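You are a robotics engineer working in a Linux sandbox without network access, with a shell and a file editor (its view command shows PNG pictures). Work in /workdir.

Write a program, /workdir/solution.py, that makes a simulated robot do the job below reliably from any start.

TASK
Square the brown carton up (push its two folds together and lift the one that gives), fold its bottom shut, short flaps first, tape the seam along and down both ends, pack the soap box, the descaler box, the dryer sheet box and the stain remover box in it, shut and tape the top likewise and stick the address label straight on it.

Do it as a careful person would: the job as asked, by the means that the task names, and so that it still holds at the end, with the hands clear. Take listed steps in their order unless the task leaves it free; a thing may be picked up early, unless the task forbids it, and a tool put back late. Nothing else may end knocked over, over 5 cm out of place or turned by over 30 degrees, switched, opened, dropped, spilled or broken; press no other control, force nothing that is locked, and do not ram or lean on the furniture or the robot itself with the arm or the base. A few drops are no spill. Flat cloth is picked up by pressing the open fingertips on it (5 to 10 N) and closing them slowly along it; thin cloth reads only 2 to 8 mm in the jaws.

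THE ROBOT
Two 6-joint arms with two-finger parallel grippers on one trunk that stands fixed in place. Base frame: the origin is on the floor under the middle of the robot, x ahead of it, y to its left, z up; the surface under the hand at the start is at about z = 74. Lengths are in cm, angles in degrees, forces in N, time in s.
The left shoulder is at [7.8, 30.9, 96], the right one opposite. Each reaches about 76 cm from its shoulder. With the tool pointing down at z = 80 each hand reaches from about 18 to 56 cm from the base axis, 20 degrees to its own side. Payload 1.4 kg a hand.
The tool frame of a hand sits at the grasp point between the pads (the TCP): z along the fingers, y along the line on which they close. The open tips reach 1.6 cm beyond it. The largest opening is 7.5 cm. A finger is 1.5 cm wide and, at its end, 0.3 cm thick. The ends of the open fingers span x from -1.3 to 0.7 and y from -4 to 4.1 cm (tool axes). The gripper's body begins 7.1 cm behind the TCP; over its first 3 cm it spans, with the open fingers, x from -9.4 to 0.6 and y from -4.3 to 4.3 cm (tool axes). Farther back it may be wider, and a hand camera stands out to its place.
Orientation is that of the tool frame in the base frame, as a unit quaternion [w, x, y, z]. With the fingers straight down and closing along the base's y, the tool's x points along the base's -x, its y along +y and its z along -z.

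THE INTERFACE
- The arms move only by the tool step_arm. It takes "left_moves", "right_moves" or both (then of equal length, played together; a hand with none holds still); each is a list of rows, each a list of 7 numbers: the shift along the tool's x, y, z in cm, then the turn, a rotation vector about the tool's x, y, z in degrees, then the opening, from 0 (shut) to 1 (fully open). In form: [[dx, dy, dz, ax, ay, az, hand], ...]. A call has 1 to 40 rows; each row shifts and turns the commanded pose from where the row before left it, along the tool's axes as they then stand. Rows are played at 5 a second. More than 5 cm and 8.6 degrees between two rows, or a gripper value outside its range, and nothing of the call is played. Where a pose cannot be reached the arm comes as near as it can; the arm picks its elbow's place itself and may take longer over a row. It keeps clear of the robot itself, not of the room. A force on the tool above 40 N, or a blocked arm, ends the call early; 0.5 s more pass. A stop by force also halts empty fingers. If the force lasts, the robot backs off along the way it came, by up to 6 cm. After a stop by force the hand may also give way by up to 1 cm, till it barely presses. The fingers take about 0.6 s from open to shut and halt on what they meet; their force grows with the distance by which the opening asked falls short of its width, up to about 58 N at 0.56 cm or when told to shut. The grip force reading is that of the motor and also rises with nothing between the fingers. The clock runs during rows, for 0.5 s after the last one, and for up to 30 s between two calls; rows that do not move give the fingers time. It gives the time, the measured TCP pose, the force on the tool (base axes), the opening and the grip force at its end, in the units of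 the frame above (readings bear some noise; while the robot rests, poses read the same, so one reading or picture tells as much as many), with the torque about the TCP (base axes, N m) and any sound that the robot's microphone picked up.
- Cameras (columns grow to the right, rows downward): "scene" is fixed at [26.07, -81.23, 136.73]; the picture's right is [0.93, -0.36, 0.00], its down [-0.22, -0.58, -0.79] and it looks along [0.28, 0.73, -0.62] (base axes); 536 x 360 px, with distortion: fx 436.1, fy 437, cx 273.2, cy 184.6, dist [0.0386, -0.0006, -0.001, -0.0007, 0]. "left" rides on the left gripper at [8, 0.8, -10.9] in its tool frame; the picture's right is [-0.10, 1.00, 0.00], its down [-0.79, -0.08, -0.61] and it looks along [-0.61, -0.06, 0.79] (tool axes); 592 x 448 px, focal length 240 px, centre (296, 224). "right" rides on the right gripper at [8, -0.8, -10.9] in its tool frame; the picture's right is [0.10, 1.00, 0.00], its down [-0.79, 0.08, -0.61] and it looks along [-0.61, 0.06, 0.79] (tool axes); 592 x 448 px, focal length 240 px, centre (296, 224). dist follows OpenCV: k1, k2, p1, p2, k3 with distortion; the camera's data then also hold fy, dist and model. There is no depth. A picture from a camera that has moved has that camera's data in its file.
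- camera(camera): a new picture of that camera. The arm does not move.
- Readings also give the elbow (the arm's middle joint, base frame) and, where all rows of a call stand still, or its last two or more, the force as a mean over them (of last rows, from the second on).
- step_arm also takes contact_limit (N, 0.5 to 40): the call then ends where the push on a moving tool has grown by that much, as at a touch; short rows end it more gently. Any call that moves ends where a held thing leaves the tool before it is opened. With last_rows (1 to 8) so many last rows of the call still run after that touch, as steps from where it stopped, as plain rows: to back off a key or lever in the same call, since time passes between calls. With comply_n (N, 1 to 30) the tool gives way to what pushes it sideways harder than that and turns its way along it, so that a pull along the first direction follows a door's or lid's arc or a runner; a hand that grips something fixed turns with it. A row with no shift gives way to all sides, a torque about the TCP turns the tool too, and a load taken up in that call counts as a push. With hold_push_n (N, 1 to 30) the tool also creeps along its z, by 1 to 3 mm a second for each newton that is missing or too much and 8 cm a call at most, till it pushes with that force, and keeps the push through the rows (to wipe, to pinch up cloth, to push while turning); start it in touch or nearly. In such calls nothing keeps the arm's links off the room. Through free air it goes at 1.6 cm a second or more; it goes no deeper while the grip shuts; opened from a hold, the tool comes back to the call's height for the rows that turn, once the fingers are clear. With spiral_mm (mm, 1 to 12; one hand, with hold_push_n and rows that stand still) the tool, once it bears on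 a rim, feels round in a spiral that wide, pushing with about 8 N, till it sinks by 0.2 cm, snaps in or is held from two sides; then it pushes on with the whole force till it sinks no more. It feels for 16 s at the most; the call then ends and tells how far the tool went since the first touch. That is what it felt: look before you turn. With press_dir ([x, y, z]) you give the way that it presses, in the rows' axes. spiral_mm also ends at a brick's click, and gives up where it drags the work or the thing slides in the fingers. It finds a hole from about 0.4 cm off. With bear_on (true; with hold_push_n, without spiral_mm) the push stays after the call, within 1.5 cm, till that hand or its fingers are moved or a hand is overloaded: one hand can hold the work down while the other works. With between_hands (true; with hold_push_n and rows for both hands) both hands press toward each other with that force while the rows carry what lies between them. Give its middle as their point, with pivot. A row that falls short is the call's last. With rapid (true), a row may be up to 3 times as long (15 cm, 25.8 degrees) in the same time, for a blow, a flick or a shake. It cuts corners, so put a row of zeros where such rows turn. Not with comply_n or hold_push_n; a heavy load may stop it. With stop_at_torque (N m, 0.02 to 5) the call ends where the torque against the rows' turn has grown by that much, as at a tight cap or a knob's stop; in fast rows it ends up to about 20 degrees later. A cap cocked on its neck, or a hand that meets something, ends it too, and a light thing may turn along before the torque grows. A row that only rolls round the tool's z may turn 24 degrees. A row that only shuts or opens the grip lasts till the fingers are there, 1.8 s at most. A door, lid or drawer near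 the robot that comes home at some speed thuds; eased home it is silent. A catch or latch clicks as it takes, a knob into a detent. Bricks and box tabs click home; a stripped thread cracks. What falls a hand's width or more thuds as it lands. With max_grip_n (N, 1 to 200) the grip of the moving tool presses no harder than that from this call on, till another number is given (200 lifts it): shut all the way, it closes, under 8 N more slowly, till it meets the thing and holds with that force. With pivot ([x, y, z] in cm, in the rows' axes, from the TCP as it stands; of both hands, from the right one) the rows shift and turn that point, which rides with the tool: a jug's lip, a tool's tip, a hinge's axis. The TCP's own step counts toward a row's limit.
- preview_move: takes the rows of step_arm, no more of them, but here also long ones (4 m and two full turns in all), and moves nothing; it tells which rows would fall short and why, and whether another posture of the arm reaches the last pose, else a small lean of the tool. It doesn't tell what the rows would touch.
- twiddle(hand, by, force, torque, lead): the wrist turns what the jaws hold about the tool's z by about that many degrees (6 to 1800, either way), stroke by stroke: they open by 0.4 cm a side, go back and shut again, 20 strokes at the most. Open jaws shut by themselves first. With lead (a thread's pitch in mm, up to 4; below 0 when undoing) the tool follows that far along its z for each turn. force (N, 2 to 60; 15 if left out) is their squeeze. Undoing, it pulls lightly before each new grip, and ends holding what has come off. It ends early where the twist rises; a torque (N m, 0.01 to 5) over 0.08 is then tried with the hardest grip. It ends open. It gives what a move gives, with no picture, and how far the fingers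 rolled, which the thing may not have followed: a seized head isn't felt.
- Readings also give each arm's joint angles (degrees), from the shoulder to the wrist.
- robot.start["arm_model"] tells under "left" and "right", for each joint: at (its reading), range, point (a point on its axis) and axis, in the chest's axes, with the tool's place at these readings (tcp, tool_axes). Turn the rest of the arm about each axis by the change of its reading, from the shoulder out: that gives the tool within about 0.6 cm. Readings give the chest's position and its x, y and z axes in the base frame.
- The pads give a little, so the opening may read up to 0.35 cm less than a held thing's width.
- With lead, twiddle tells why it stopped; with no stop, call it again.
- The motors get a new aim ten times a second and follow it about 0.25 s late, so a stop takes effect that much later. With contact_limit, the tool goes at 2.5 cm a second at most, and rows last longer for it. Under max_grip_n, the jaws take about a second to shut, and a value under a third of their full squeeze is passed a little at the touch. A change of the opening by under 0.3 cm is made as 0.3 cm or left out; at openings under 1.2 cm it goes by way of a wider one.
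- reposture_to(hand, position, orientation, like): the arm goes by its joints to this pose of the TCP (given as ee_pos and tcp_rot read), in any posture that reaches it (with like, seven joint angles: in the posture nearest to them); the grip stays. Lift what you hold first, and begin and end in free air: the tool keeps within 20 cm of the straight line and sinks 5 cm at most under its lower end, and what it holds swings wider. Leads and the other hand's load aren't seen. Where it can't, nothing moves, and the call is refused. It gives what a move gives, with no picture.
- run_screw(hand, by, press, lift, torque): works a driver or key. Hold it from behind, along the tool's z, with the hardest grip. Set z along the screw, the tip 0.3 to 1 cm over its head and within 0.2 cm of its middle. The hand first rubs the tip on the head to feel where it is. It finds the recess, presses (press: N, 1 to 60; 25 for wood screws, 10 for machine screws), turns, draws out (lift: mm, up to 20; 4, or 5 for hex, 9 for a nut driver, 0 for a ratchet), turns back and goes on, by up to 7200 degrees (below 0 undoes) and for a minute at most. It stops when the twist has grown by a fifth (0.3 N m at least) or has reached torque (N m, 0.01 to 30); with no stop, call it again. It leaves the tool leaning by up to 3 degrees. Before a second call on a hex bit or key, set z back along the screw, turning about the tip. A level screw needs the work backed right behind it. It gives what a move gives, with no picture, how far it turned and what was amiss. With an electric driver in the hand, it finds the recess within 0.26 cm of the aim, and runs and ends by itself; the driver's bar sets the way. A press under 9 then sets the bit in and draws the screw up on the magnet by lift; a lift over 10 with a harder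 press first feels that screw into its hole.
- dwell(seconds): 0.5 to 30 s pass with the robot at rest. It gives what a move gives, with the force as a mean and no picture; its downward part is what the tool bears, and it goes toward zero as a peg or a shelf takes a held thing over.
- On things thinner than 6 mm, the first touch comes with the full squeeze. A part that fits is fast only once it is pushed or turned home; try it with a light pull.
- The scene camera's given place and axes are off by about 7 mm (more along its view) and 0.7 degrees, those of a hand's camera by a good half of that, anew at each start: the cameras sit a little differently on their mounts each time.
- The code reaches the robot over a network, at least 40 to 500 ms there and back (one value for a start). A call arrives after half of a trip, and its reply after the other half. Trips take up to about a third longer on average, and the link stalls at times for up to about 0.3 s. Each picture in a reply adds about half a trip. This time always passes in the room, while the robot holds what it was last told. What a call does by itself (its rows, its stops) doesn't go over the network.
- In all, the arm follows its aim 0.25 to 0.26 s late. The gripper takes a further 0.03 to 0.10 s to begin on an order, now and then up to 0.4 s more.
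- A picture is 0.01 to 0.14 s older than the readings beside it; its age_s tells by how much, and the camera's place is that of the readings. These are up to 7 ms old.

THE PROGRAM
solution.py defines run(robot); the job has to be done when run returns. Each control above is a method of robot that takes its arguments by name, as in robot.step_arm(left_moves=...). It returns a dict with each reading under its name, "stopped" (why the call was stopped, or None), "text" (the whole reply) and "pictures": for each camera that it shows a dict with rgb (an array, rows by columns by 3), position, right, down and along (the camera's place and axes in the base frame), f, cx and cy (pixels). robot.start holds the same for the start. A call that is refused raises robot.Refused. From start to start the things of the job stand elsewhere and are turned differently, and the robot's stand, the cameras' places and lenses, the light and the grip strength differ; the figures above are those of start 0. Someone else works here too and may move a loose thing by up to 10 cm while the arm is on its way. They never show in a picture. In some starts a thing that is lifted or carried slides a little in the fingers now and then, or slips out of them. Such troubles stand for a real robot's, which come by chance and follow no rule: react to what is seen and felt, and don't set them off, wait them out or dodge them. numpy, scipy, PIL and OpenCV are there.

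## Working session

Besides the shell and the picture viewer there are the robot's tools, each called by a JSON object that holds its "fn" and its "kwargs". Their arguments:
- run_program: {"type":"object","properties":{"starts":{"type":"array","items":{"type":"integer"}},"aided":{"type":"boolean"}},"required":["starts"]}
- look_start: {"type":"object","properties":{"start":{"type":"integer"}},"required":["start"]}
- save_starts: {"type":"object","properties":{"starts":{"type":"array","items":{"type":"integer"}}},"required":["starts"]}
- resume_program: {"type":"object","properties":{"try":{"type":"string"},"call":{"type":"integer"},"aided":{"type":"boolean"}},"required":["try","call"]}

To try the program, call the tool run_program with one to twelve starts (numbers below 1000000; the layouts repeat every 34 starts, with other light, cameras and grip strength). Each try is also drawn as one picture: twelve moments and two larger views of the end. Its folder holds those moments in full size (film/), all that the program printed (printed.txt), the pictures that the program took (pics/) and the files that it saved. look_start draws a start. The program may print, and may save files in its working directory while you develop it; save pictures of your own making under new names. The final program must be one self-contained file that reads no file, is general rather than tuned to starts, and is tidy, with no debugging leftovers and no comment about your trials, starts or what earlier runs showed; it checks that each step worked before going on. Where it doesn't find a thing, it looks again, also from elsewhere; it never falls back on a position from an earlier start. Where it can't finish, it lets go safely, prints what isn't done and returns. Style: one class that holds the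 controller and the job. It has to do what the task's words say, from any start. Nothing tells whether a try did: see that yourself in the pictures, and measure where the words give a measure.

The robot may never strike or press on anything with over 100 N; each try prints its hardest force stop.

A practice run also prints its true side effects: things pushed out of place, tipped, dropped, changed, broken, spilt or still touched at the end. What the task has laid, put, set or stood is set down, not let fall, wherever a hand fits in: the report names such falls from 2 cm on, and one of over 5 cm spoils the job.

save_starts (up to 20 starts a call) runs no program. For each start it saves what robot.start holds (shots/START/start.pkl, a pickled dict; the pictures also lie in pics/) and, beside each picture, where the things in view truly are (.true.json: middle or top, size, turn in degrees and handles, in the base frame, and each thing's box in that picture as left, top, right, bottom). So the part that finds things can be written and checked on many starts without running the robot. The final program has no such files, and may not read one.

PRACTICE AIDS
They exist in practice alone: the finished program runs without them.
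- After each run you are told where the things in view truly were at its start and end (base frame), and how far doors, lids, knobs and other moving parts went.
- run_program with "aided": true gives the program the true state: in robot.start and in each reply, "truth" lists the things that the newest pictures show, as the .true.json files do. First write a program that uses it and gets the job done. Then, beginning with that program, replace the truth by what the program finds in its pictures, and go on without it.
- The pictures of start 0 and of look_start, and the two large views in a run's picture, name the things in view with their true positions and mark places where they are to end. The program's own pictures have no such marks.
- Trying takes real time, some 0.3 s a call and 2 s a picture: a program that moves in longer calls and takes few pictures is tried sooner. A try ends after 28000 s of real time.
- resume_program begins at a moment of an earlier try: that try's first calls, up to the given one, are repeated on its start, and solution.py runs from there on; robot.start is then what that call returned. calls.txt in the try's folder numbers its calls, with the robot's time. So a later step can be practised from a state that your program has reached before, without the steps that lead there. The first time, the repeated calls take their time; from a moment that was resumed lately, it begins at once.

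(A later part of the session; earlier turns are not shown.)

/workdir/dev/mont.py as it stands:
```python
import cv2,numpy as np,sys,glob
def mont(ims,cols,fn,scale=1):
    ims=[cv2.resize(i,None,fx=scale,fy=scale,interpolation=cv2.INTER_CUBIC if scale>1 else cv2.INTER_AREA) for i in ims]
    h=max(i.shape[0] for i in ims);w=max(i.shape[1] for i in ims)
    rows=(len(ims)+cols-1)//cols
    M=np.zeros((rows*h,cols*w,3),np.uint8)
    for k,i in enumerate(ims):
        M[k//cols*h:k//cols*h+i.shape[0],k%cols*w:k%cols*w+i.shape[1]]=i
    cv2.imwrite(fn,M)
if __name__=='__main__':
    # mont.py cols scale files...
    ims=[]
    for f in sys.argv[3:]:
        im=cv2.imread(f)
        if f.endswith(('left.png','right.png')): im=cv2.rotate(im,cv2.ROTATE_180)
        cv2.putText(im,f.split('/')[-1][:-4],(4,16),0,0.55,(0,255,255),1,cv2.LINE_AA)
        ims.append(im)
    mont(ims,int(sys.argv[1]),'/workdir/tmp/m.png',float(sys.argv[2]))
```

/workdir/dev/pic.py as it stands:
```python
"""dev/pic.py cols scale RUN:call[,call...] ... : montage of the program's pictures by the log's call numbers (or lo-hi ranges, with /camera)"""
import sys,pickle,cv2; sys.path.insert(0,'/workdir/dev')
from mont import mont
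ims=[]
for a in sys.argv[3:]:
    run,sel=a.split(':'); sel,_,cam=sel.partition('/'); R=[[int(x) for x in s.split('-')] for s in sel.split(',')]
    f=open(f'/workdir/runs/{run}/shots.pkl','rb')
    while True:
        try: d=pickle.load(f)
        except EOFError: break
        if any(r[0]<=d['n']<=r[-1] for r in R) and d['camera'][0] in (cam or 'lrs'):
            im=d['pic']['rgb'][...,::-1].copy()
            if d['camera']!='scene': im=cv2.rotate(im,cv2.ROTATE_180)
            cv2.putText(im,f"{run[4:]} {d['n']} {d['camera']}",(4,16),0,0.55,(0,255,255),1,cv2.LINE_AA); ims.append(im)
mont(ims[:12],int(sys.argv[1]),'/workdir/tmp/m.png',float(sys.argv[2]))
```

```bash
cd /workdir && ls runs/092_start353 runs/092_start353/* | head -40; cat dev/sum.sh; awk '/tape2/{f=1} f' runs/092_start353/log.txt | cut -c1-200 | head -150
```

```text
runs/092_start353/bring_to_work_spot.pkl
runs/092_start353/calls.txt
runs/092_start353/clear_space.pkl
runs/092_start353/film.png
runs/092_start353/fold_flaps.pkl
runs/092_start353/fold_flaps2.pkl
runs/092_start353/fold_near_flap.pkl
runs/092_start353/fold_near_flap2.pkl
runs/092_start353/log.pkl
runs/092_start353/log.txt
runs/092_start353/pack.pkl
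runs/092_start353/printed.txt
runs/092_start353/shots.pkl
runs/092_start353/shut_far_flap.pkl
runs/092_start353/shut_far_flap2.pkl
runs/092_start353/solution.py
runs/092_start353/square_up.pkl
runs/092_start353/stand_up.pkl
runs/092_start353/start.pkl
runs/092_start353/survey.pkl
runs/092_start353/tape.pkl
runs/092_start353/tape2.pkl
runs/092_start353/turn_for_taping.pkl
runs/092_start353/turn_for_taping2.pkl
runs/092_start353/turn_over.pkl

runs/092_start353:
bring_to_work_spot.pkl
calls.txt
clear_space.pkl
film
film.png
fold_flaps.pkl
fold_flaps2.pkl
fold_near_flap.pkl
fold_near_flap2.pkl
log.pkl
log.txt
pack.pkl
pics
#!/bin/bash
# dev/sum.sh RUN : stage starts, troubles and stops of every start of a run
for d in /workdir/runs/$1_start*; do echo "--- ${d##*/}"; python3 - $d <<'Q'
import sys,re
n=0;o=[]
for l in open(sys.argv[1]+'/log.txt'):
    l=re.sub(r' +',' ',l.strip())
    if l.startswith('#'):
        n=int(l.split()[0][1:])
        m=re.search(r"'stopped': '(.*?)[:(]? *(\(the read|$)",l)
        if m: o.append(f"\n  #{n} {l.split()[1][:40]} STOP {l.split('stopped in')[-1][:70]}\n")
    elif l.startswith('=='): o.append(f'{l[3:]}@{n}')
    elif re.match(r'FAILED|TROUBLE|tape \[|lies',l): o.append(f'\n  #{n} {l[:110]}\n')
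print(re.sub(r'\n \n','\n',' '.join(o)))
Q
done
CKPT tape2 call 542
== tape
       gun way 0:[ 44.1 -49.2 230. ]
#543 travel:618/grasp_gun:1559/bring_gun:1593/take_gun:1620/tape_ R[ 52.8 -41.4  84.2] e0.4 F7 g7.50 C[ 41.6 -20.1  79.2] y128 uz-0 w90 sk-1  
   saw gun moved [0.7 0.1 1.4] err [-1.5 -1.1  0.3] q0.77
#546 reach:521/grasp_gun:1566/bring_gun:1593/take_gun:1620/tape_s R[ 52.7 -42.6  79.5] e0.5 F1 g7.50 C[ 41.6 -20.1  79.2] y128 uz-0 w90 sk-1  
#547 reach:521/grasp_gun:1566/bring_gun:1593/take_gun:1620/tape_s R[ 52.3 -44.2  75.1] e0.7 F1 g7.50 C[ 41.6 -20.1  79.2] y128 uz-0 w90 sk-1  
#548 reach:521/grasp_gun:1566/bring_gun:1593/take_gun:1620/tape_s R[ 51.6 -44.5  74.3] e0.6 F3 g7.50 C[ 41.6 -20.1  79.2] y128 uz-0 w90 sk-1  
#549 reach:521/grasp_gun:1566/bring_gun:1593/take_gun:1620/tape_s R[ 51.7 -44.5  74.7] e0.7 F1 g7.50 C[ 41.6 -20.1  79.2] y128 uz-0 w90 sk-1  
#550 grip:531/grasp_gun:1567/bring_gun:1593/take_gun:1620/tape_se R[ 51.8 -44.5  74.7] e0.7 F2 g2.19 C[ 41.6 -20.1  79.2] y128 uz0 w90 sk-1  
#551 bring_gun:1600/take_gun:1620/tape_seam:1698/tape:1679 R[ 47.2 -41.8  77.6] e1.9 F5 g2.19 C[ 41.6 -20.1  79.2] y128 uz0 w90 sk-1  
#552 take_gun:1624/tape_seam:1698/tape:1679 R[ 46.7 -42.1  80.3] e1.6 F1 g2.72 C[ 41.6 -20.1  79.2] y128 uz0 w90 sk-1  
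#553 travel:618/take_gun:1625/tape_seam:1698/tape:1679 R[ 47.1 -42.3  81.5] e29.5 F1 g0.00 C[ 42.  -20.6  79.2] y128 uz0 w90 sk-1 bt81 ft79 {'stopped': 'stopped in row 1 (right hand): the held thing l
#554 reposture left moved 1.8 dt 0.8 
#555 reposture right moved 0.0 dt 0.8 
#556 renew_aims:493/travel:618/take_gun:1625/tape_seam:1698/tape: L[ 37.1 -16.1  85.1] e11.3 F15 g3.38 C[ 42.  -20.6  79.2] y128 uz0 w90 sk-1  
#557 travel:618/find_gun:750/take_gun:1627/tape_seam:1698/tape:16 R[ 36.  -46.8 102. ] e0.1 F2 g7.50 C[ 42.  -20.6  79.2] y128 uz0 w90 sk-1  
       gun way 0:[ 44.1 -52.7 230. ]
#560 travel:618/grasp_gun:1559/bring_gun:1593/take_gun:1620/tape_ R[ 46.6 -40.8  83.4] e0.2 F6 g7.50 C[ 42.  -20.6  79.2] y128 uz0 w90 sk-1  
   saw gun moved [-0.7 -0.3 -0.4] err [-1.5 -1.1  0.7] q0.86
#563 reach:521/grasp_gun:1566/bring_gun:1593/take_gun:1620/tape_s R[ 47.  -40.   81.1] e1.5 F4 g7.50 C[ 42.  -20.6  79.2] y128 uz-0 w90 sk-1  
#564 reach:521/grasp_gun:1566/bring_gun:1593/take_gun:1620/tape_s R[ 47.1 -40.   80.9] e2.6 F9 g7.48 C[ 42.  -20.6  79.2] y128 uz-0 w90 sk-1  
#565 reach:521/grasp_gun:1566/bring_gun:1593/take_gun:1620/tape_s R[ 47.1 -39.9  80.8] e3.6 F12 g7.48 C[ 42.  -20.6  79.2] y128 uz-0 w90 sk-1  
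#566 reach:521/grasp_gun:1566/bring_gun:1593/take_gun:1620/tape_s R[ 47.3 -39.8  79.5] e7.7 F28 g7.50 C[ 42.  -20.6  79.2] y128 uz-0 w90 sk-1  
#567 reach:521/grasp_gun:1566/bring_gun:1593/take_gun:1620/tape_s R[ 47.4 -39.8  79.1] e7.7 F28 g7.48 C[ 42.  -20.6  79.2] y128 uz-0 w90 sk-1  
#568 reach:521/grasp_gun:1566/bring_gun:1593/take_gun:1620/tape_s R[ 47.6 -40.1  78.9] e8.1 F27 g7.46 C[ 42.  -20.6  79.2] y128 uz-0 w90 sk-1  
#569 grip:531/release_gun:1580/grasp_gun:1574/bring_gun:1593/take R[ 47.6 -40.1  78.9] e8.1 F28 g7.46 C[ 42.  -20.6  79.2] y128 uz-0 w90 sk-1  
#570 release_gun:1581/grasp_gun:1574/bring_gun:1593/take_gun:1620 R[ 47.6 -39.8  85.7] e0.3 F5 g7.50 C[ 42.  -20.6  79.2] y128 uz-0 w90 sk-1  
       gun way 0:[ 44.1 -52.7 230. ]
#571 travel:618/grasp_gun:1559/bring_gun:1593/take_gun:1620/tape_ R[ 45.8 -40.7  83.1] e0.4 F5 g7.50 C[ 42.  -20.6  79.2] y128 uz-0 w90 sk-1  
   saw gun moved [-0.  -0.2 -0.2] err [-1.6 -1.3  0.5] q0.85
#574 reach:521/grasp_gun:1566/bring_gun:1593/take_gun:1620/tape_s R[ 47.2 -40.3  80.7] e1.3 F4 g7.50 C[ 42.  -20.6  79.2] y128 uz0 w90 sk-1  
#575 reach:521/grasp_gun:1566/bring_gun:1593/take_gun:1620/tape_s R[ 47.3 -40.2  80.6] e2.2 F8 g7.46 C[ 42.  -20.6  79.2] y128 uz0 w90 sk-1  
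#576 reach:521/grasp_gun:1566/bring_gun:1593/take_gun:1620/tape_s R[ 47.3 -40.2  80.6] e3.0 F13 g7.46 C[ 42.  -20.6  79.2] y128 uz0 w90 sk-1  
#577 reach:521/grasp_gun:1566/bring_gun:1593/take_gun:1620/tape_s R[ 47.5 -40.2  79.4] e7.2 F26 g7.46 C[ 42.  -20.6  79.2] y128 uz0 w90 sk-1  
#578 reach:521/grasp_gun:1566/bring_gun:1593/take_gun:1620/tape_s R[ 47.5 -40.1  78.8] e7.7 F28 g7.46 C[ 42.  -20.6  79.2] y128 uz0 w90 sk-1  
#579 reach:521/grasp_gun:1566/bring_gun:1593/take_gun:1620/tape_s R[ 47.7 -40.2  78.5] e8.1 F28 g7.46 C[ 42.  -20.6  79.2] y128 uz0 w90 sk-1  
#580 grip:531/release_gun:1580/grasp_gun:1574/bring_gun:1593/take R[ 47.7 -40.2  78.5] e8.1 F27 g7.46 C[ 42.  -20.6  79.2] y128 uz0 w90 sk-1  
#581 release_gun:1581/grasp_gun:1574/bring_gun:1593/take_gun:1620 R[ 47.8 -40.   85.6] e0.2 F5 g7.50 C[ 42.  -20.6  79.2] y128 uz0 w90 sk-1  
       gun way 4:[ 44.1 -52.7 230. ] 0:[ 44.1 -52.7 230. ]
#582 travel:618/grasp_gun:1559/bring_gun:1593/take_gun:1620/tape_ R[ 46.2 -40.7  83.9] e0.3 F3 g7.50 C[ 42.  -20.6  79.2] y128 uz0 w90 sk-1  
   saw gun moved [ 0.7  0.1 -0.1] err [-0.9 -1.2  0.4] q0.75
#585 reach:521/grasp_gun:1566/bring_gun:1593/take_gun:1620/tape_s R[ 48.  -39.4  79.7] e0.1 F1 g7.50 C[ 42.  -20.6  79.2] y128 uz0 w90 sk-1  
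#586 reach:521/grasp_gun:1566/bring_gun:1593/take_gun:1620/tape_s R[ 49.4 -38.   75.2] e0.3 F1 g7.50 C[ 42.  -20.6  79.2] y128 uz0 w90 sk-1  
#587 grip:531/grasp_gun:1567/bring_gun:1593/take_gun:1620/tape_se R[ 49.3 -38.   75.1] e0.2 F2 g2.18 C[ 42.  -20.6  79.2] y128 uz0 w90 sk-1  
#588 bring_gun:1600/take_gun:1620/tape_seam:1698/tape:1679 R[ 49.5 -41.9  75.2] e1.3 F4 g2.18 C[ 42.  -20.6  79.2] y128 uz0 w90 sk-1  
#589 lay_gun_down:1584/bring_gun:1606/take_gun:1620/tape_seam:169 R[ 49.5 -41.8  75.2] e0.4 F1 g2.18 C[ 42.  -20.6  79.2] y128 uz0 w90 sk-1  
#590 grip:531/release_gun:1580/lay_gun_down:1585/bring_gun:1606/t R[ 49.6 -41.9  75.1] e0.3 F2 g7.50 C[ 42.  -20.6  79.2] y128 uz0 w90 sk-1  
#591 release_gun:1581/lay_gun_down:1585/bring_gun:1606/take_gun:1 R[ 49.4 -41.8  81.6] e0.5 F4 g7.50 C[ 42.  -20.6  79.2] y128 uz0 w90 sk-1  
       gun way 4:[ 44.1 -52.7 230. ] 0:[ 44.1 -49.2 230. ]
#592 travel:618/grasp_gun:1559/bring_gun:1593/take_gun:1620/tape_ R[ 47.4 -44.9  83.9] e0.3 F1 g7.50 C[ 42.  -20.6  79.2] y128 uz0 w90 sk-1  
   saw gun moved [-0.2  0.6  0.1] err [-1.  -1.2  0.1] q0.63
#595 reach:521/grasp_gun:1566/bring_gun:1593/take_gun:1620/tape_s R[ 48.4 -42.9  79.8] e0.4 F1 g7.50 C[ 42.  -20.6  79.2] y128 uz-0 w90 sk-1  
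#596 reach:521/grasp_gun:1566/bring_gun:1593/take_gun:1620/tape_s R[ 49.6 -41.5  75.1] e0.2 F2 g7.50 C[ 42.  -20.6  79.2] y128 uz-0 w90 sk-1  
#597 grip:531/grasp_gun:1567/bring_gun:1593/take_gun:1620/tape_se R[ 49.5 -41.5  75. ] e0.1 F2 g2.18 C[ 42.  -20.6  79.2] y128 uz-0 w90 sk-1  
#598 bring_gun:1600/take_gun:1620/tape_seam:1698/tape:1679 R[ 49.4 -41.8  75.1] e1.4 F4 g2.18 C[ 42.  -20.6  79.2] y128 uz-0 w90 sk-1  
#599 lay_gun_down:1584/bring_gun:1606/take_gun:1620/tape_seam:169 R[ 49.4 -41.7  75.1] e0.4 F2 g2.18 C[ 42.  -20.6  79.2] y128 uz-0 w90 sk-1  
#600 grip:531/release_gun:1580/lay_gun_down:1585/bring_gun:1606/t R[ 49.5 -41.8  75.1] e0.4 F0 g7.45 C[ 42.  -20.6  79.2] y128 uz-0 w90 sk-1  
#601 release_gun:1581/lay_gun_down:1585/bring_gun:1606/take_gun:1 R[ 49.3 -41.5  81.7] e0.5 F1 g7.45 C[ 42.  -20.6  79.2] y128 uz-0 w90 sk-1  
       gun way 4:[ 44.1 -52.7 230. ] 0:[ 44.1 -49.2 230. ]
#602 travel:618/grasp_gun:1559/bring_gun:1593/take_gun:1620/tape_ R[ 47.2 -44.9  83.8] e0.4 F2 g7.45 C[ 42.  -20.6  79.2] y128 uz-0 w90 sk-1  
   saw gun moved [-0.2  0.6  0.9] err [-1.1 -1.2 -0.2] q0.68
#605 reach:521/grasp_gun:1566/bring_gun:1593/take_gun:1620/tape_s R[ 48.1 -42.9  79.7] e0.2 F4 g7.45 C[ 42.  -20.6  79.2] y128 uz0 w90 sk-1  
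#606 reach:521/grasp_gun:1566/bring_gun:1593/take_gun:1620/tape_s R[ 49.3 -41.5  75.2] e0.3 F1 g7.45 C[ 42.  -20.6  79.2] y128 uz0 w90 sk-1  
#607 grip:531/grasp_gun:1567/bring_gun:1593/take_gun:1620/tape_se R[ 49.3 -41.4  75. ] e0.1 F1 g2.18 C[ 42.  -20.6  79.2] y128 uz0 w90 sk-1  
#608 bring_gun:1600/take_gun:1620/tape_seam:1698/tape:1679 R[ 49.4 -41.8  75.2] e1.4 F4 g2.18 C[ 42.  -20.6  79.2] y128 uz0 w90 sk-1  
#609 lay_gun_down:1584/bring_gun:1606/take_gun:1620/tape_seam:169 R[ 49.6 -41.8  75.1] e0.4 F2 g2.18 C[ 42.  -20.6  79.2] y128 uz0 w90 sk-1  
#610 grip:531/release_gun:1580/lay_gun_down:1585/bring_gun:1606/t R[ 49.7 -42.   75. ] e0.2 F1 g7.46 C[ 42.  -20.6  79.2] y128 uz0 w90 sk-1  
#611 release_gun:1581/lay_gun_down:1585/bring_gun:1606/take_gun:1 R[ 49.7 -41.8  81.6] e0.4 F2 g7.46 C[ 42.  -20.6  79.2] y128 uz0 w90 sk-1  
       gun way 4:[ 44.1 -52.7 230. ] 0:[ 44.1 -49.2 230. ]
#612 travel:618/grasp_gun:1559/bring_gun:1593/take_gun:1620/tape_ R[ 47.3 -44.9  83.8] e0.4 F2 g7.46 C[ 42.  -20.6  79.2] y128 uz0 w90 sk-1  
   saw gun moved [-0.   0.6  1.3] err [-1.1 -1.2  0.2] q0.65
#615 reach:521/grasp_gun:1566/bring_gun:1593/take_gun:1620/tape_s R[ 48.3 -42.9  79.7] e0.2 F1 g7.46 C[ 42.  -20.6  79.2] y128 uz0 w90 sk-1  
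#616 reach:521/grasp_gun:1566/bring_gun:1593/take_gun:1620/tape_s R[ 49.5 -41.4  75. ] e0.2 F2 g7.46 C[ 42.  -20.6  79.2] y128 uz0 w90 sk-1  
#617 grip:531/grasp_gun:1567/bring_gun:1593/take_gun:1620/tape_se R[ 49.5 -41.4  74.9] e0.1 F1 g2.18 C[ 42.  -20.6  79.2] y128 uz0 w90 sk-1  
#618 bring_gun:1600/take_gun:1620/tape_seam:1698/tape:1679 R[ 49.6 -41.9  75.3] e1.2 F3 g2.18 C[ 42.  -20.6  79.2] y128 uz0 w90 sk-1  
#619 lay_gun_down:1584/bring_gun:1606/take_gun:1620/tape_seam:169 R[ 49.6 -41.8  75. ] e0.3 F1 g2.18 C[ 42.  -20.6  79.2] y128 uz0 w90 sk-1  
#620 grip:531/release_gun:1580/lay_gun_down:1585/bring_gun:1606/t R[ 49.7 -42.   75. ] e0.2 F1 g7.50 C[ 42.  -20.6  79.2] y128 uz0 w90 sk-1  
#621 release_gun:1581/lay_gun_down:1585/bring_gun:1606/take_gun:1 R[ 49.6 -41.9  81.5] e0.5 F1 g7.50 C[ 42.  -20.6  79.2] y128 uz0 w90 sk-1  
       gun way 4:[ 44.1 -52.7 230. ] 0:[ 44.1 -49.2 230. ]
#622 travel:618/grasp_gun:1559/bring_gun:1593/take_gun:1620/tape_ R[ 47.3 -44.9  83.9] e0.3 F1 g7.50 C[ 42.  -20.6  79.2] y128 uz0 w90 sk-1  
   saw gun moved [-0.2  0.5  0.7] err [-1.  -1.3  0.6] q0.65
#625 reach:521/grasp_gun:1566/bring_gun:1593/take_gun:1620/tape_s R[ 48.3 -43.1  79.9] e0.4 F1 g7.50 C[ 42.  -20.6  79.2] y128 uz0 w90 sk-1  
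#626 reach:521/grasp_gun:1566/bring_gun:1593/take_gun:1620/tape_s R[ 49.5 -41.6  75.1] e0.2 F1 g7.50 C[ 42.  -20.6  79.2] y128 uz0 w90 sk-1  
#627 grip:531/grasp_gun:1567/bring_gun:1593/take_gun:1620/tape_se R[ 49.4 -41.6  75. ] e0.1 F2 g2.18 C[ 42.  -20.6  79.2] y128 uz0 w90 sk-1  
#628 bring_gun:1600/take_gun:1620/tape_seam:1698/tape:1679 R[ 49.6 -42.   75.5] e1.0 F5 g2.18 C[ 42.  -20.6  79.2] y128 uz0 w90 sk-1  
#629 lay_gun_down:1584/bring_gun:1606/take_gun:1620/tape_seam:169 R[ 49.6 -41.9  75.1] e0.3 F3 g2.18 C[ 42.  -20.6  79.2] y128 uz0 w90 sk-1  
#630 grip:531/release_gun:1580/lay_gun_down:1585/bring_gun:1606/t R[ 49.8 -41.9  75.1] e0.3 F1 g7.50 C[ 42.  -20.6  79.2] y128 uz0 w90 sk-1  
#631 release_gun:1581/lay_gun_down:1585/bring_gun:1606/take_gun:1 R[ 49.8 -41.8  81.5] e0.6 F1 g7.50 C[ 42.  -20.6  79.2] y128 uz0 w90 sk-1  
       gun way 4:[ 44.1 -52.7 230. ] 0:[ 44.1 -49.2 230. ]
#632 travel:618/grasp_gun:1559/bring_gun:1593/take_gun:1620/tape_ R[ 47.5 -45.1  83.8] e0.4 F3 g7.50 C[ 42.  -20.6  79.2] y128 uz0 w90 sk-1  
   saw gun moved [-0.1  0.5  0.9] err [-1.  -1.2  0.8] q0.63
#635 reach:521/grasp_gun:1566/bring_gun:1593/take_gun:1620/tape_s R[ 48.3 -43.   79.8] e0.3 F3 g7.50 C[ 42.  -20.6  79.2] y128 uz0 w90 sk-1  
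#636 reach:521/grasp_gun:1566/bring_gun:1593/take_gun:1620/tape_s R[ 49.6 -41.6  75.1] e0.3 F1 g7.50 C[ 42.  -20.7  79.2] y128 uz0 w90 sk-1  
#637 grip:531/grasp_gun:1567/bring_gun:1593/take_gun:1620/tape_se R[ 49.5 -41.5  75.1] e0.3 F2 g2.18 C[ 42.  -20.7  79.2] y128 uz0 w90 sk-1  
#638 bring_gun:1600/take_gun:1620/tape_seam:1698/tape:1679 R[ 49.7 -42.   75.2] e1.2 F2 g2.18 C[ 42.  -20.7  79.2] y128 uz0 w90 sk-1  
#639 lay_gun_down:1584/bring_gun:1606/take_gun:1620/tape_seam:169 R[ 49.7 -42.   75.1] e0.3 F2 g2.18 C[ 42.  -20.7  79.2] y128 uz0 w90 sk-1  
#640 grip:531/release_gun:1580/lay_gun_down:1585/bring_gun:1606/t R[ 49.8 -42.   75. ] e0.2 F1 g7.45 C[ 42.  -20.7  79.2] y128 uz0 w90 sk-1  
#641 release_gun:1581/lay_gun_down:1585/bring_gun:1606/take_gun:1 R[ 49.8 -41.9  81.5] e0.5 F4 g7.45 C[ 42.  -20.7  79.2] y128 uz0 w90 sk-1  
       gun way 4:[ 44.1 -52.7 230. ] 0:[ 44.1 -49.2 230. ]
#642 travel:618/grasp_gun:1559/bring_gun:1593/take_gun:1620/tape_ R[ 47.4 -44.9  83.7] e0.5 F3 g7.45 C[ 42.  -20.7  79.2] y128 uz0 w90 sk-1  
   saw gun moved [-0.   0.4  0.5] err [-1.1 -1.2  0.4] q0.62
#645 reach:521/grasp_gun:1566/bring_gun:1593/take_gun:1620/tape_s R[ 48.5 -43.3  79.8] e0.4 F1 g7.45 C[ 42.  -20.7  79.2] y128 uz0 w90 sk-1  
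#646 reach:521/grasp_gun:1566/bring_gun:1593/take_gun:1620/tape_s R[ 49.6 -41.8  75. ] e0.2 F1 g7.45 C[ 42.  -20.7  79.2] y128 uz0 w90 sk-1  
#647 grip:531/grasp_gun:1567/bring_gun:1593/take_gun:1620/tape_se R[ 49.7 -41.8  75. ] e0.2 F2 g2.18 C[ 42.  -20.7  79.2] y128 uz0 w90 sk-1  
#648 bring_gun:1600/take_gun:1620/tape_seam:1698/tape:1679 R[ 49.5 -42.   75.1] e1.2 F3 g2.18 C[ 42.  -20.7  79.2] y128 uz0 w90 sk-1  
#649 lay_gun_down:1584/bring_gun:1606/take_gun:1620/tape_seam:169 R[ 49.6 -42.   75. ] e0.2 F1 g2.18 C[ 42.  -20.7  79.2] y128 uz0 w90 sk-1  
#650 grip:531/release_gun:1580/lay_gun_down:1585/bring_gun:1606/t R[ 49.7 -42.1  74.9] e0.1 F1 g7.50 C[ 42.  -20.7  79.2] y128 uz0 w90 sk-1  
#651 release_gun:1581/lay_gun_down:1585/bring_gun:1606/take_gun:1 R[ 49.7 -42.   81.5] e0.5 F1 g7.50 C[ 42.  -20.7  79.2] y128 uz0 w90 sk-1  
       gun way 4:[ 44.1 -52.7 230. ] 0:[ 44.1 -49.2 230. ]
#652 travel:618/grasp_gun:1559/bring_gun:1593/take_gun:1620/tape_ R[ 47.4 -44.8  83.9] e0.4 F3 g7.50 C[ 42.  -20.7  79.2] y128 uz0 w90 sk-1  
   saw gun moved [0.  0.5 0.3] err [-1.  -1.2  0.2] q0.66
#655 reach:521/grasp_gun:1566/bring_gun:1593/take_gun:1620/tape_s R[ 48.6 -43.1  79.8] e0.3 F2 g7.50 C[ 42.  -20.7  79.2] y128 uz0 w90 sk-1  
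#656 reach:521/grasp_gun:1566/bring_gun:1593/take_gun:1620/tape_s R[ 49.8 -41.7  75.1] e0.3 F1 g7.50 C[ 42.  -20.7  79.2] y128 uz0 w90 sk-1  
#657 grip:531/grasp_gun:1567/bring_gun:1593/take_gun:1620/tape_se R[ 49.8 -41.7  74.9] e0.2 F1 g2.18 C[ 42.  -20.7  79.2] y128 uz0 w90 sk-1  
#658 bring_gun:1600/take_gun:1620/tape_seam:1698/tape:1679 R[ 49.6 -42.   75.1] e1.3 F5 g2.18 C[ 42.  -20.7  79.2] y128 uz0 w90 sk-1  
#659 lay_gun_down:1584/bring_gun:1606/take_gun:1620/tape_seam:169 R[ 49.7 -41.9  75. ] e0.3 F0 g2.18 C[ 42.  -20.7  79.2] y128 uz0 w90 sk-1  
#660 grip:531/release_gun:1580/lay_gun_down:1585/bring_gun:1606/t R[ 49.7 -42.   75. ] e0.2 F1 g7.48 C[ 42.  -20.7  79.2] y128 uz0 w90 sk-1  
#661 release_gun:1581/lay_gun_down:1585/bring_gun:1606/take_gun:1 R[ 49.8 -42.   81.5] e0.5 F2 g7.48 C[ 42.  -20.7  79.2] y128 uz0 w90 sk-1  
       gun way 4:[ 44.1 -52.7 230. ] 0:[ 44.1 -49.2 230. ]
#662 travel:618/grasp_gun:1559/bring_gun:1593/take_gun:1620/tape_ R[ 47.5 -45.1  83.9] e0.4 F0 g7.48 C[ 42.  -20.7  79.2] y128 uz0 w90 sk-1  
   saw gun moved [-0.   0.4  0.5] err [-1.1 -1.3  0.5] q0.62
#665 reach:521/grasp_gun:1566/bring_gun:1593/take_gun:1620/tape_s R[ 48.6 -43.3  79.8] e0.5 F1 g7.48 C[ 42.  -20.7  79.2] y128 uz0 w90 sk-1  
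#666 reach:521/grasp_gun:1566/bring_gun:1593/take_gun:1620/tape_s R[ 49.8 -41.8  75.2] e0.4 F1 g7.48 C[ 42.  -20.7  79.2] y128 uz0 w90 sk-1  
#667 grip:531/grasp_gun:1567/bring_gun:1593/take_gun:1620/tape_se R[ 49.7 -41.8  75.2] e0.4 F3 g2.18 C[ 42.  -20.7  79.2] y128 uz0 w90 sk-1  
#668 bring_gun:1600/take_gun:1620/tape_seam:1698/tape:1679 R[ 49.7 -42.   75.3] e1.1 F3 g2.18 C[ 42.  -20.7  79.2] y128 uz0 w90 sk-1  
#669 lay_gun_down:1584/bring_gun:1606/take_gun:1620/tape_seam:169 R[ 49.8 -42.   75.2] e0.4 F1 g2.18 C[ 42.  -20.7  79.2] y128 uz0 w90 sk-1  
#670 grip:531/release_gun:1580/lay_gun_down:1585/bring_gun:1606/t R[ 49.8 -42.1  75.1] e0.2 F1 g7.50 C[ 42.  -20.7  79.2] y128 uz0 w90 sk-1  
#671 release_gun:1581/lay_gun_down:1585/bring_gun:1606/take_gun:1 R[ 49.8 -42.   81.7] e0.4 F1 g7.50 C[ 42.  -20.7  79.2] y128 uz0 w90 sk-1  
       gun way 4:[ 44.1 -52.7 230. ] 0:[ 44.1 -49.2 230. ]
#672 travel:618/grasp_gun:1559/bring_gun:1593/take_gun:1620/tape_ R[ 47.6 -45.1  83.9] e0.5 F1 g7.50 C[ 42.  -20.7  79.2] y128 uz0 w90 sk-1  
   saw gun moved [0.1 0.4 0.3] err [-1.  -1.2  0.3] q0.64
#675 reach:521/grasp_gun:1566/bring_gun:1593/take_gun:1620/tape_s R[ 48.8 -43.4  79.8] e0.5 F1 g7.50 C[ 42.  -20.7  79.2] y128 uz0 w90 sk-1  
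#676 reach:521/grasp_gun:1566/bring_gun:1593/take_gun:1620/tape_s R[ 49.9 -41.9  75.3] e0.5 F2 g7.50 C[ 42.  -20.7  79.2] y128 uz0 w90 sk-1  
#677 grip:531/grasp_gun:1567/bring_gun:1593/take_gun:1620/tape_se R[ 49.8 -41.9  75.1] e0.3 F1 g2.18 C[ 42.  -20.7  79.2] y128 uz0 w90 sk-1  
#678 bring_gun:1600/take_gun:1620/tape_seam:1698/tape:1679 R[ 49.7 -42.1  75.2] e1.1 F2 g2.18 C[ 42.  -20.7  79.2] y128 uz0 w90 sk-1  
#679 lay_gun_down:1584/bring_gun:1606/take_gun:1620/tape_seam:169 R[ 49.7 -42.1  75.1] e0.2 F1 g2.18 C[ 42.  -20.7  79.2] y128 uz0 w90 sk-1  
#680 grip:531/release_gun:1580/lay_gun_down:1585/bring_gun:1606/t R[ 49.9 -42.2  75. ] e0.2 F1 g7.50 C[ 42.  -20.7  79.2] y128 uz0 w90 sk-1  
#681 release_gun:1581/lay_gun_down:1585/bring_gun:1606/take_gun:1 R[ 50.  -42.   81.5] e0.5 F2 g7.50 C[ 42.  -20.7  79.2] y128 uz0 w90 sk-1  
       TROUBLE the tape gun could not be taken
#682 free_hands:2123/tape:1682 L[ 37.6 -16.6  86.4] e1.4 F3 g3.42 C[ 42.  -20.7  79.2] y128 uz0 w90 sk-1 bt83 ft81 
#683 free_hands:2124/tape:1682 L[ 36.  -14.2  94.8] e0.6 F1 g3.42 C[ 42.  -20.7  79.2] y128 uz0 w90 sk-1 bt53 ft53 lt88 rt88 
#684 travel:618/find_gun:750/tape:1684 R[ 36.5 -46.8 101.9] e0.5 F2 g7.50 C[ 42.  -20.7  79.2] y128 uz0 w90 sk-1 bt53 ft53 lt88 rt88 
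#687 travel:618/go_and_look:693/see_tape:891/tape:1685 R[ 32.  -34.7 101. ] e0.4 F2 g7.50 C[ 42.  -20.6  79.2] y128 uz0 w90 sk-1 bt53 ft53 lt88 rt88 
#688 travel:618/go_and_look:693/see_tape:892/tape:1685 L[34.5 -3.4 97. ] e0.2 F3 g7.50 C[ 42.  -20.6  79.2] y128 uz0 w90 sk-1 bt53 ft53 lt88 rt88 
   saw carton: moved [ 0.4 -0.2  0. ] err [-1.  -0.8  0.2] yaw -0.7 skew -0.8 flaps [87.5 57.8] q0.74
       tape [0.3 0. ] bare [0.7 1. ]
#692 travel:618/go_and_look:693/see_tape:891/tape:1685 R[ 30.5 -33.2 101. ] e0.3 F2 g7.50 C[ 42.  -20.6  79.2] y128 uz0 w90 sk-1 bt53 ft53 lt88 rt88 
#693 travel:618/go_and_look:693/see_tape:892/tape:1685 L[42.8 -2.3 97.2] e0.2 F5 g7.50 C[ 42.  -20.6  79.2] y128 uz0 w90 sk-1 bt53 ft53 lt88 rt88 
   saw carton: moved [-0.   0.1  0. ] err [-1.  -0.7  0.2] yaw -0.5 skew -0.3 flaps [53.5 54.4] q0.88
```

```bash
cd /workdir && awk '/== tape/{f=1} f' runs/092_start350/log.txt | cut -c1-170 | head -50; python dev/pic.py 3 0.8 092_start350:200-206
```

```text
== tape
       gun way 1:[ 48.8 -63.7 264.1] 0:[ 41.8 -53.2 224.1]
#180 travel:618/grasp_gun:1559/bring_gun:1593/take_gun:1620/tape_ R[ 33.6 -63.4  83.3] e0.4 F3 g7.45 C[ 41.5 -20.7  86.6] y127 uz0 w-90 sk-0 bB88 
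   saw gun moved [0.4 0.4 1.4] err [0.8 0.1 1.5] q0.74
#183 reach:521/grasp_gun:1566/bring_gun:1593/take_gun:1620/tape_s R[ 36.6 -63.2  79.1] e0.5 F1 g7.45 C[ 41.4 -20.7  86.6] y126 uz0 w-90 sk-0 bB88 
#184 reach:521/grasp_gun:1566/bring_gun:1593/take_gun:1620/tape_s R[ 39.5 -63.2  75.1] e0.3 F2 g7.45 C[ 41.4 -20.7  86.6] y126 uz0 w-90 sk-0 bB88 
#185 grip:531/grasp_gun:1567/bring_gun:1593/take_gun:1620/tape_se R[ 39.6 -63.3  75.1] e0.3 F2 g2.19 C[ 41.4 -20.7  86.6] y126 uz0 w-90 sk-0 bB88 
#186 bring_gun:1600/take_gun:1620/tape_seam:1698/tape:1679 R[ 46.9 -53.8  75.3] e2.1 F3 g2.19 C[ 41.4 -20.7  86.6] y126 uz0 w-90 sk-0 bB88 
#187 lay_gun_down:1584/bring_gun:1606/take_gun:1620/tape_seam:169 R[ 46.9 -53.6  75.2] e0.5 F1 g2.19 C[ 41.4 -20.7  86.6] y127 uz0 w-90 sk-0 bB88 
#188 grip:531/release_gun:1580/lay_gun_down:1585/bring_gun:1606/t R[ 47.1 -53.8  75.1] e0.3 F1 g7.47 C[ 41.4 -20.7  86.6] y127 uz0 w-90 sk-0 bB88 
#189 release_gun:1581/lay_gun_down:1585/bring_gun:1606/take_gun:1 R[ 46.8 -53.7  81.7] e0.5 F2 g7.47 C[ 41.4 -20.7  86.6] y127 uz0 w-90 sk-0 bB88 ft3 
       gun way 0:[ 42.2 -52.7 225.5]
#190 travel:618/grasp_gun:1559/bring_gun:1593/take_gun:1620/tape_ R[ 47.7 -52.4  84.5] e0.4 F2 g7.47 C[ 41.3 -20.8  86.6] y126 uz0 w-90 sk-0 bB88 ft3 
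   saw gun moved [-0.4 -0.3  0.2] err [1.3 0.1 1.3] q0.83
#193 reach:521/grasp_gun:1566/bring_gun:1593/take_gun:1620/tape_s R[ 47.  -54.5  80. ] e0.5 F0 g7.47 C[ 41.3 -20.8  86.6] y126 uz0 w-90 sk-0 bB88 ft3 
#194 reach:521/grasp_gun:1566/bring_gun:1593/take_gun:1620/tape_s R[ 46.6 -55.9  75.2] e0.4 F1 g7.47 C[ 41.3 -20.8  86.6] y126 uz0 w-90 sk-0 bB88 ft3 
#195 grip:531/grasp_gun:1567/bring_gun:1593/take_gun:1620/tape_se R[ 46.6 -56.   75.2] e0.3 F2 g2.19 C[ 41.3 -20.8  86.6] y126 uz0 w-90 sk-0 bB88 ft3 
#196 bring_gun:1600/take_gun:1620/tape_seam:1698/tape:1679 R[ 45.8 -45.8  77.9] e1.5 F6 g2.19 C[ 41.4 -20.8  86.6] y126 uz-0 w-90 sk-0 bB88 
#197 take_gun:1624/tape_seam:1698/tape:1679 R[ 45.5 -45.7  79.7] e2.1 F7 g2.19 C[ 41.4 -20.8  86.6] y126 uz-0 w-90 sk-0 bB88 
#198 travel:618/take_gun:1625/tape_seam:1698/tape:1679 R[ 51.1 -35.8  95.3] e20.2 F1 g0.00 C[ 42.  -21.3  86.6] y127 uz-0 w-90 sk-0 bB73 fB77 {'stopped': 'stopped in row 
#199 reposture left moved 2.5 dt 0.9 
#200 reposture right moved 0.0 dt 0.8 
#201 renew_aims:493/travel:618/take_gun:1625/tape_seam:1698/tape: L[ 38.1 -16.3  92.2] e11.5 F14 g3.36 C[ 42.  -21.2  86.6] y127 uz-0 w-90 sk-0  
#202 travel:618/find_gun:750/take_gun:1627/tape_seam:1698/tape:16 R[ 35.7 -53.9 101.6] e0.5 F2 g7.49 C[ 41.9 -21.3  86.6] y127 uz-0 w-90 sk-0  
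       TROUBLE the tape gun is out of reach
#205 free_hands:2123/tape:1682 L[ 38.9 -17.2  94.5] e2.5 F4 g3.40 C[ 42.  -21.3  86.6] y127 uz0 w-90 sk-0 bB75 fB74 
#206 free_hands:2124/tape:1682 L[ 37.2 -14.8 102.9] e0.3 F1 g3.38 C[ 42.  -21.3  86.6] y127 uz0 w-90 sk-0 bB52 fB52 lB87 rB87 
#207 travel:618/find_gun:750/tape:1684 R[ 35.8 -53.9 101.6] e0.4 F1 g7.49 C[ 42.  -21.3  86.6] y127 uz0 w-90 sk-0 bB52 fB52 lB87 rB87 
#210 travel:618/go_and_look:693/see_tape:891/tape:1685 R[ 30.  -31.8 101. ] e0.2 F2 g7.49 C[ 42.  -21.3  86.6] y127 uz0 w-90 sk-0 bB52 fB52 lB87 rB87 
#211 travel:618/go_and_look:693/see_tape:892/tape:1685 L[ 35.5  -3.2 104. ] e0.3 F3 g7.49 C[ 42.  -21.3  86.6] y127 uz0 w-90 sk-0 bB52 fB52 lB87 rB87 
   saw carton: moved [ 0.6 -0.5  0. ] err [ 0.6 -0.1 -0.2] yaw 0.6 skew 0.2 flaps [85.9 95. ] q0.70
       tape [0. 0.] bare [1. 1.]
#215 travel:618/go_and_look:693/see_tape:891/tape:1685 R[ 31.6 -33.2 100.9] e0.2 F3 g7.49 C[ 42.  -21.3  86.6] y127 uz0 w-90 sk-0 bB52 fB52 lB87 rB87 
#216 travel:618/go_and_look:693/see_tape:892/tape:1685 L[ 39.   -2.6 104.1] e0.2 F3 g7.49 C[ 42.  -21.3  86.6] y127 uz0 w-90 sk-0 bB52 fB52 lB87 rB87 
   saw carton: moved [-0.  0.  0.] err [ 0.6 -0.1 -0.2] yaw 0.3 skew -0.1 flaps [89.4 76.8] q0.61
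       tape [0. 0.] bare [1. 1.]
       TROUBLE the tape gun is out of reach
#220 travel:618/find_gun:750/tape:1684 R[ 35.9 -53.7 102. ] e0.2 F2 g7.49 C[ 42.  -21.3  86.6] y127 uz0 w-90 sk-0 bB52 fB52 lB87 rB87 
#223 travel:618/go_and_look:693/see_tape:891/tape:1685 R[ 30.7 -32.3 101.2] e0.2 F2 g7.49 C[ 42.  -21.3  86.6] y127 uz0 w-90 sk-0 bB52 fB52 lB87 rB87 
#224 travel:618/go_and_look:693/see_tape:892/tape:1685 L[ 36.   -3.6 103.9] e0.3 F2 g7.49 C[ 42.  -21.3  86.6] y127 uz0 w-90 sk-0 bB52 fB52 lB87 rB87 
   saw carton: moved [-0.1  0.   0. ] err [ 0.4 -0.1 -0.2] yaw 0.5 skew -0.1 flaps [66.7 59. ] q0.80
       tape [0. 0.] bare [1. 1.]
#228 travel:618/go_and_look:693/see_tape:892/tape:1685 L[ 38.9  -2.6 103.9] e0.3 F5 g7.49 C[ 42.  -21.3  86.6] y127 uz0 w-90 sk-0 bB52 fB52 lB87 rB87 
   saw carton: moved [-0.   0.2  0. ] err [ 0.4  0.1 -0.2] yaw 0.5 skew -0.5 flaps [89.5 58.6] q0.69
       tape [0. 0.] bare [1. 1.]
       TROUBLE the tape gun is out of reach
#232 travel:618/find_gun:750/tape:1684 R[ 36.  -53.8 102.3] e0.3 F3 g7.49 C[ 42.  -21.3  86.6] y127 uz0 w-90 sk-0 bB52 fB52 lB87 rB87 
#235 travel:618/go_and_look:693/see_tape:891/tape:1685 R[ 30.4 -32.1 101. ] e0.2 F2 g7.49 C[ 42.  -21.3  86.6] y127 uz0 w-90 sk-0 bB52 fB52 lB87 rB87 
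#236 travel:618/go_and_look:693/see_tape:892/tape:1685 L[ 35.8  -3.2 103.8] e0.4 F4 g7.49 C[ 42.  -21.3  86.6] y127 uz0 w-90 sk-0 bB52 fB52 lB87 rB87 
   saw carton: moved [ 0.  -0.2  0. ] err [ 0.4 -0.1 -0.2] yaw 0.5 skew -0.3 flaps [89.9 59.1] q0.78
```

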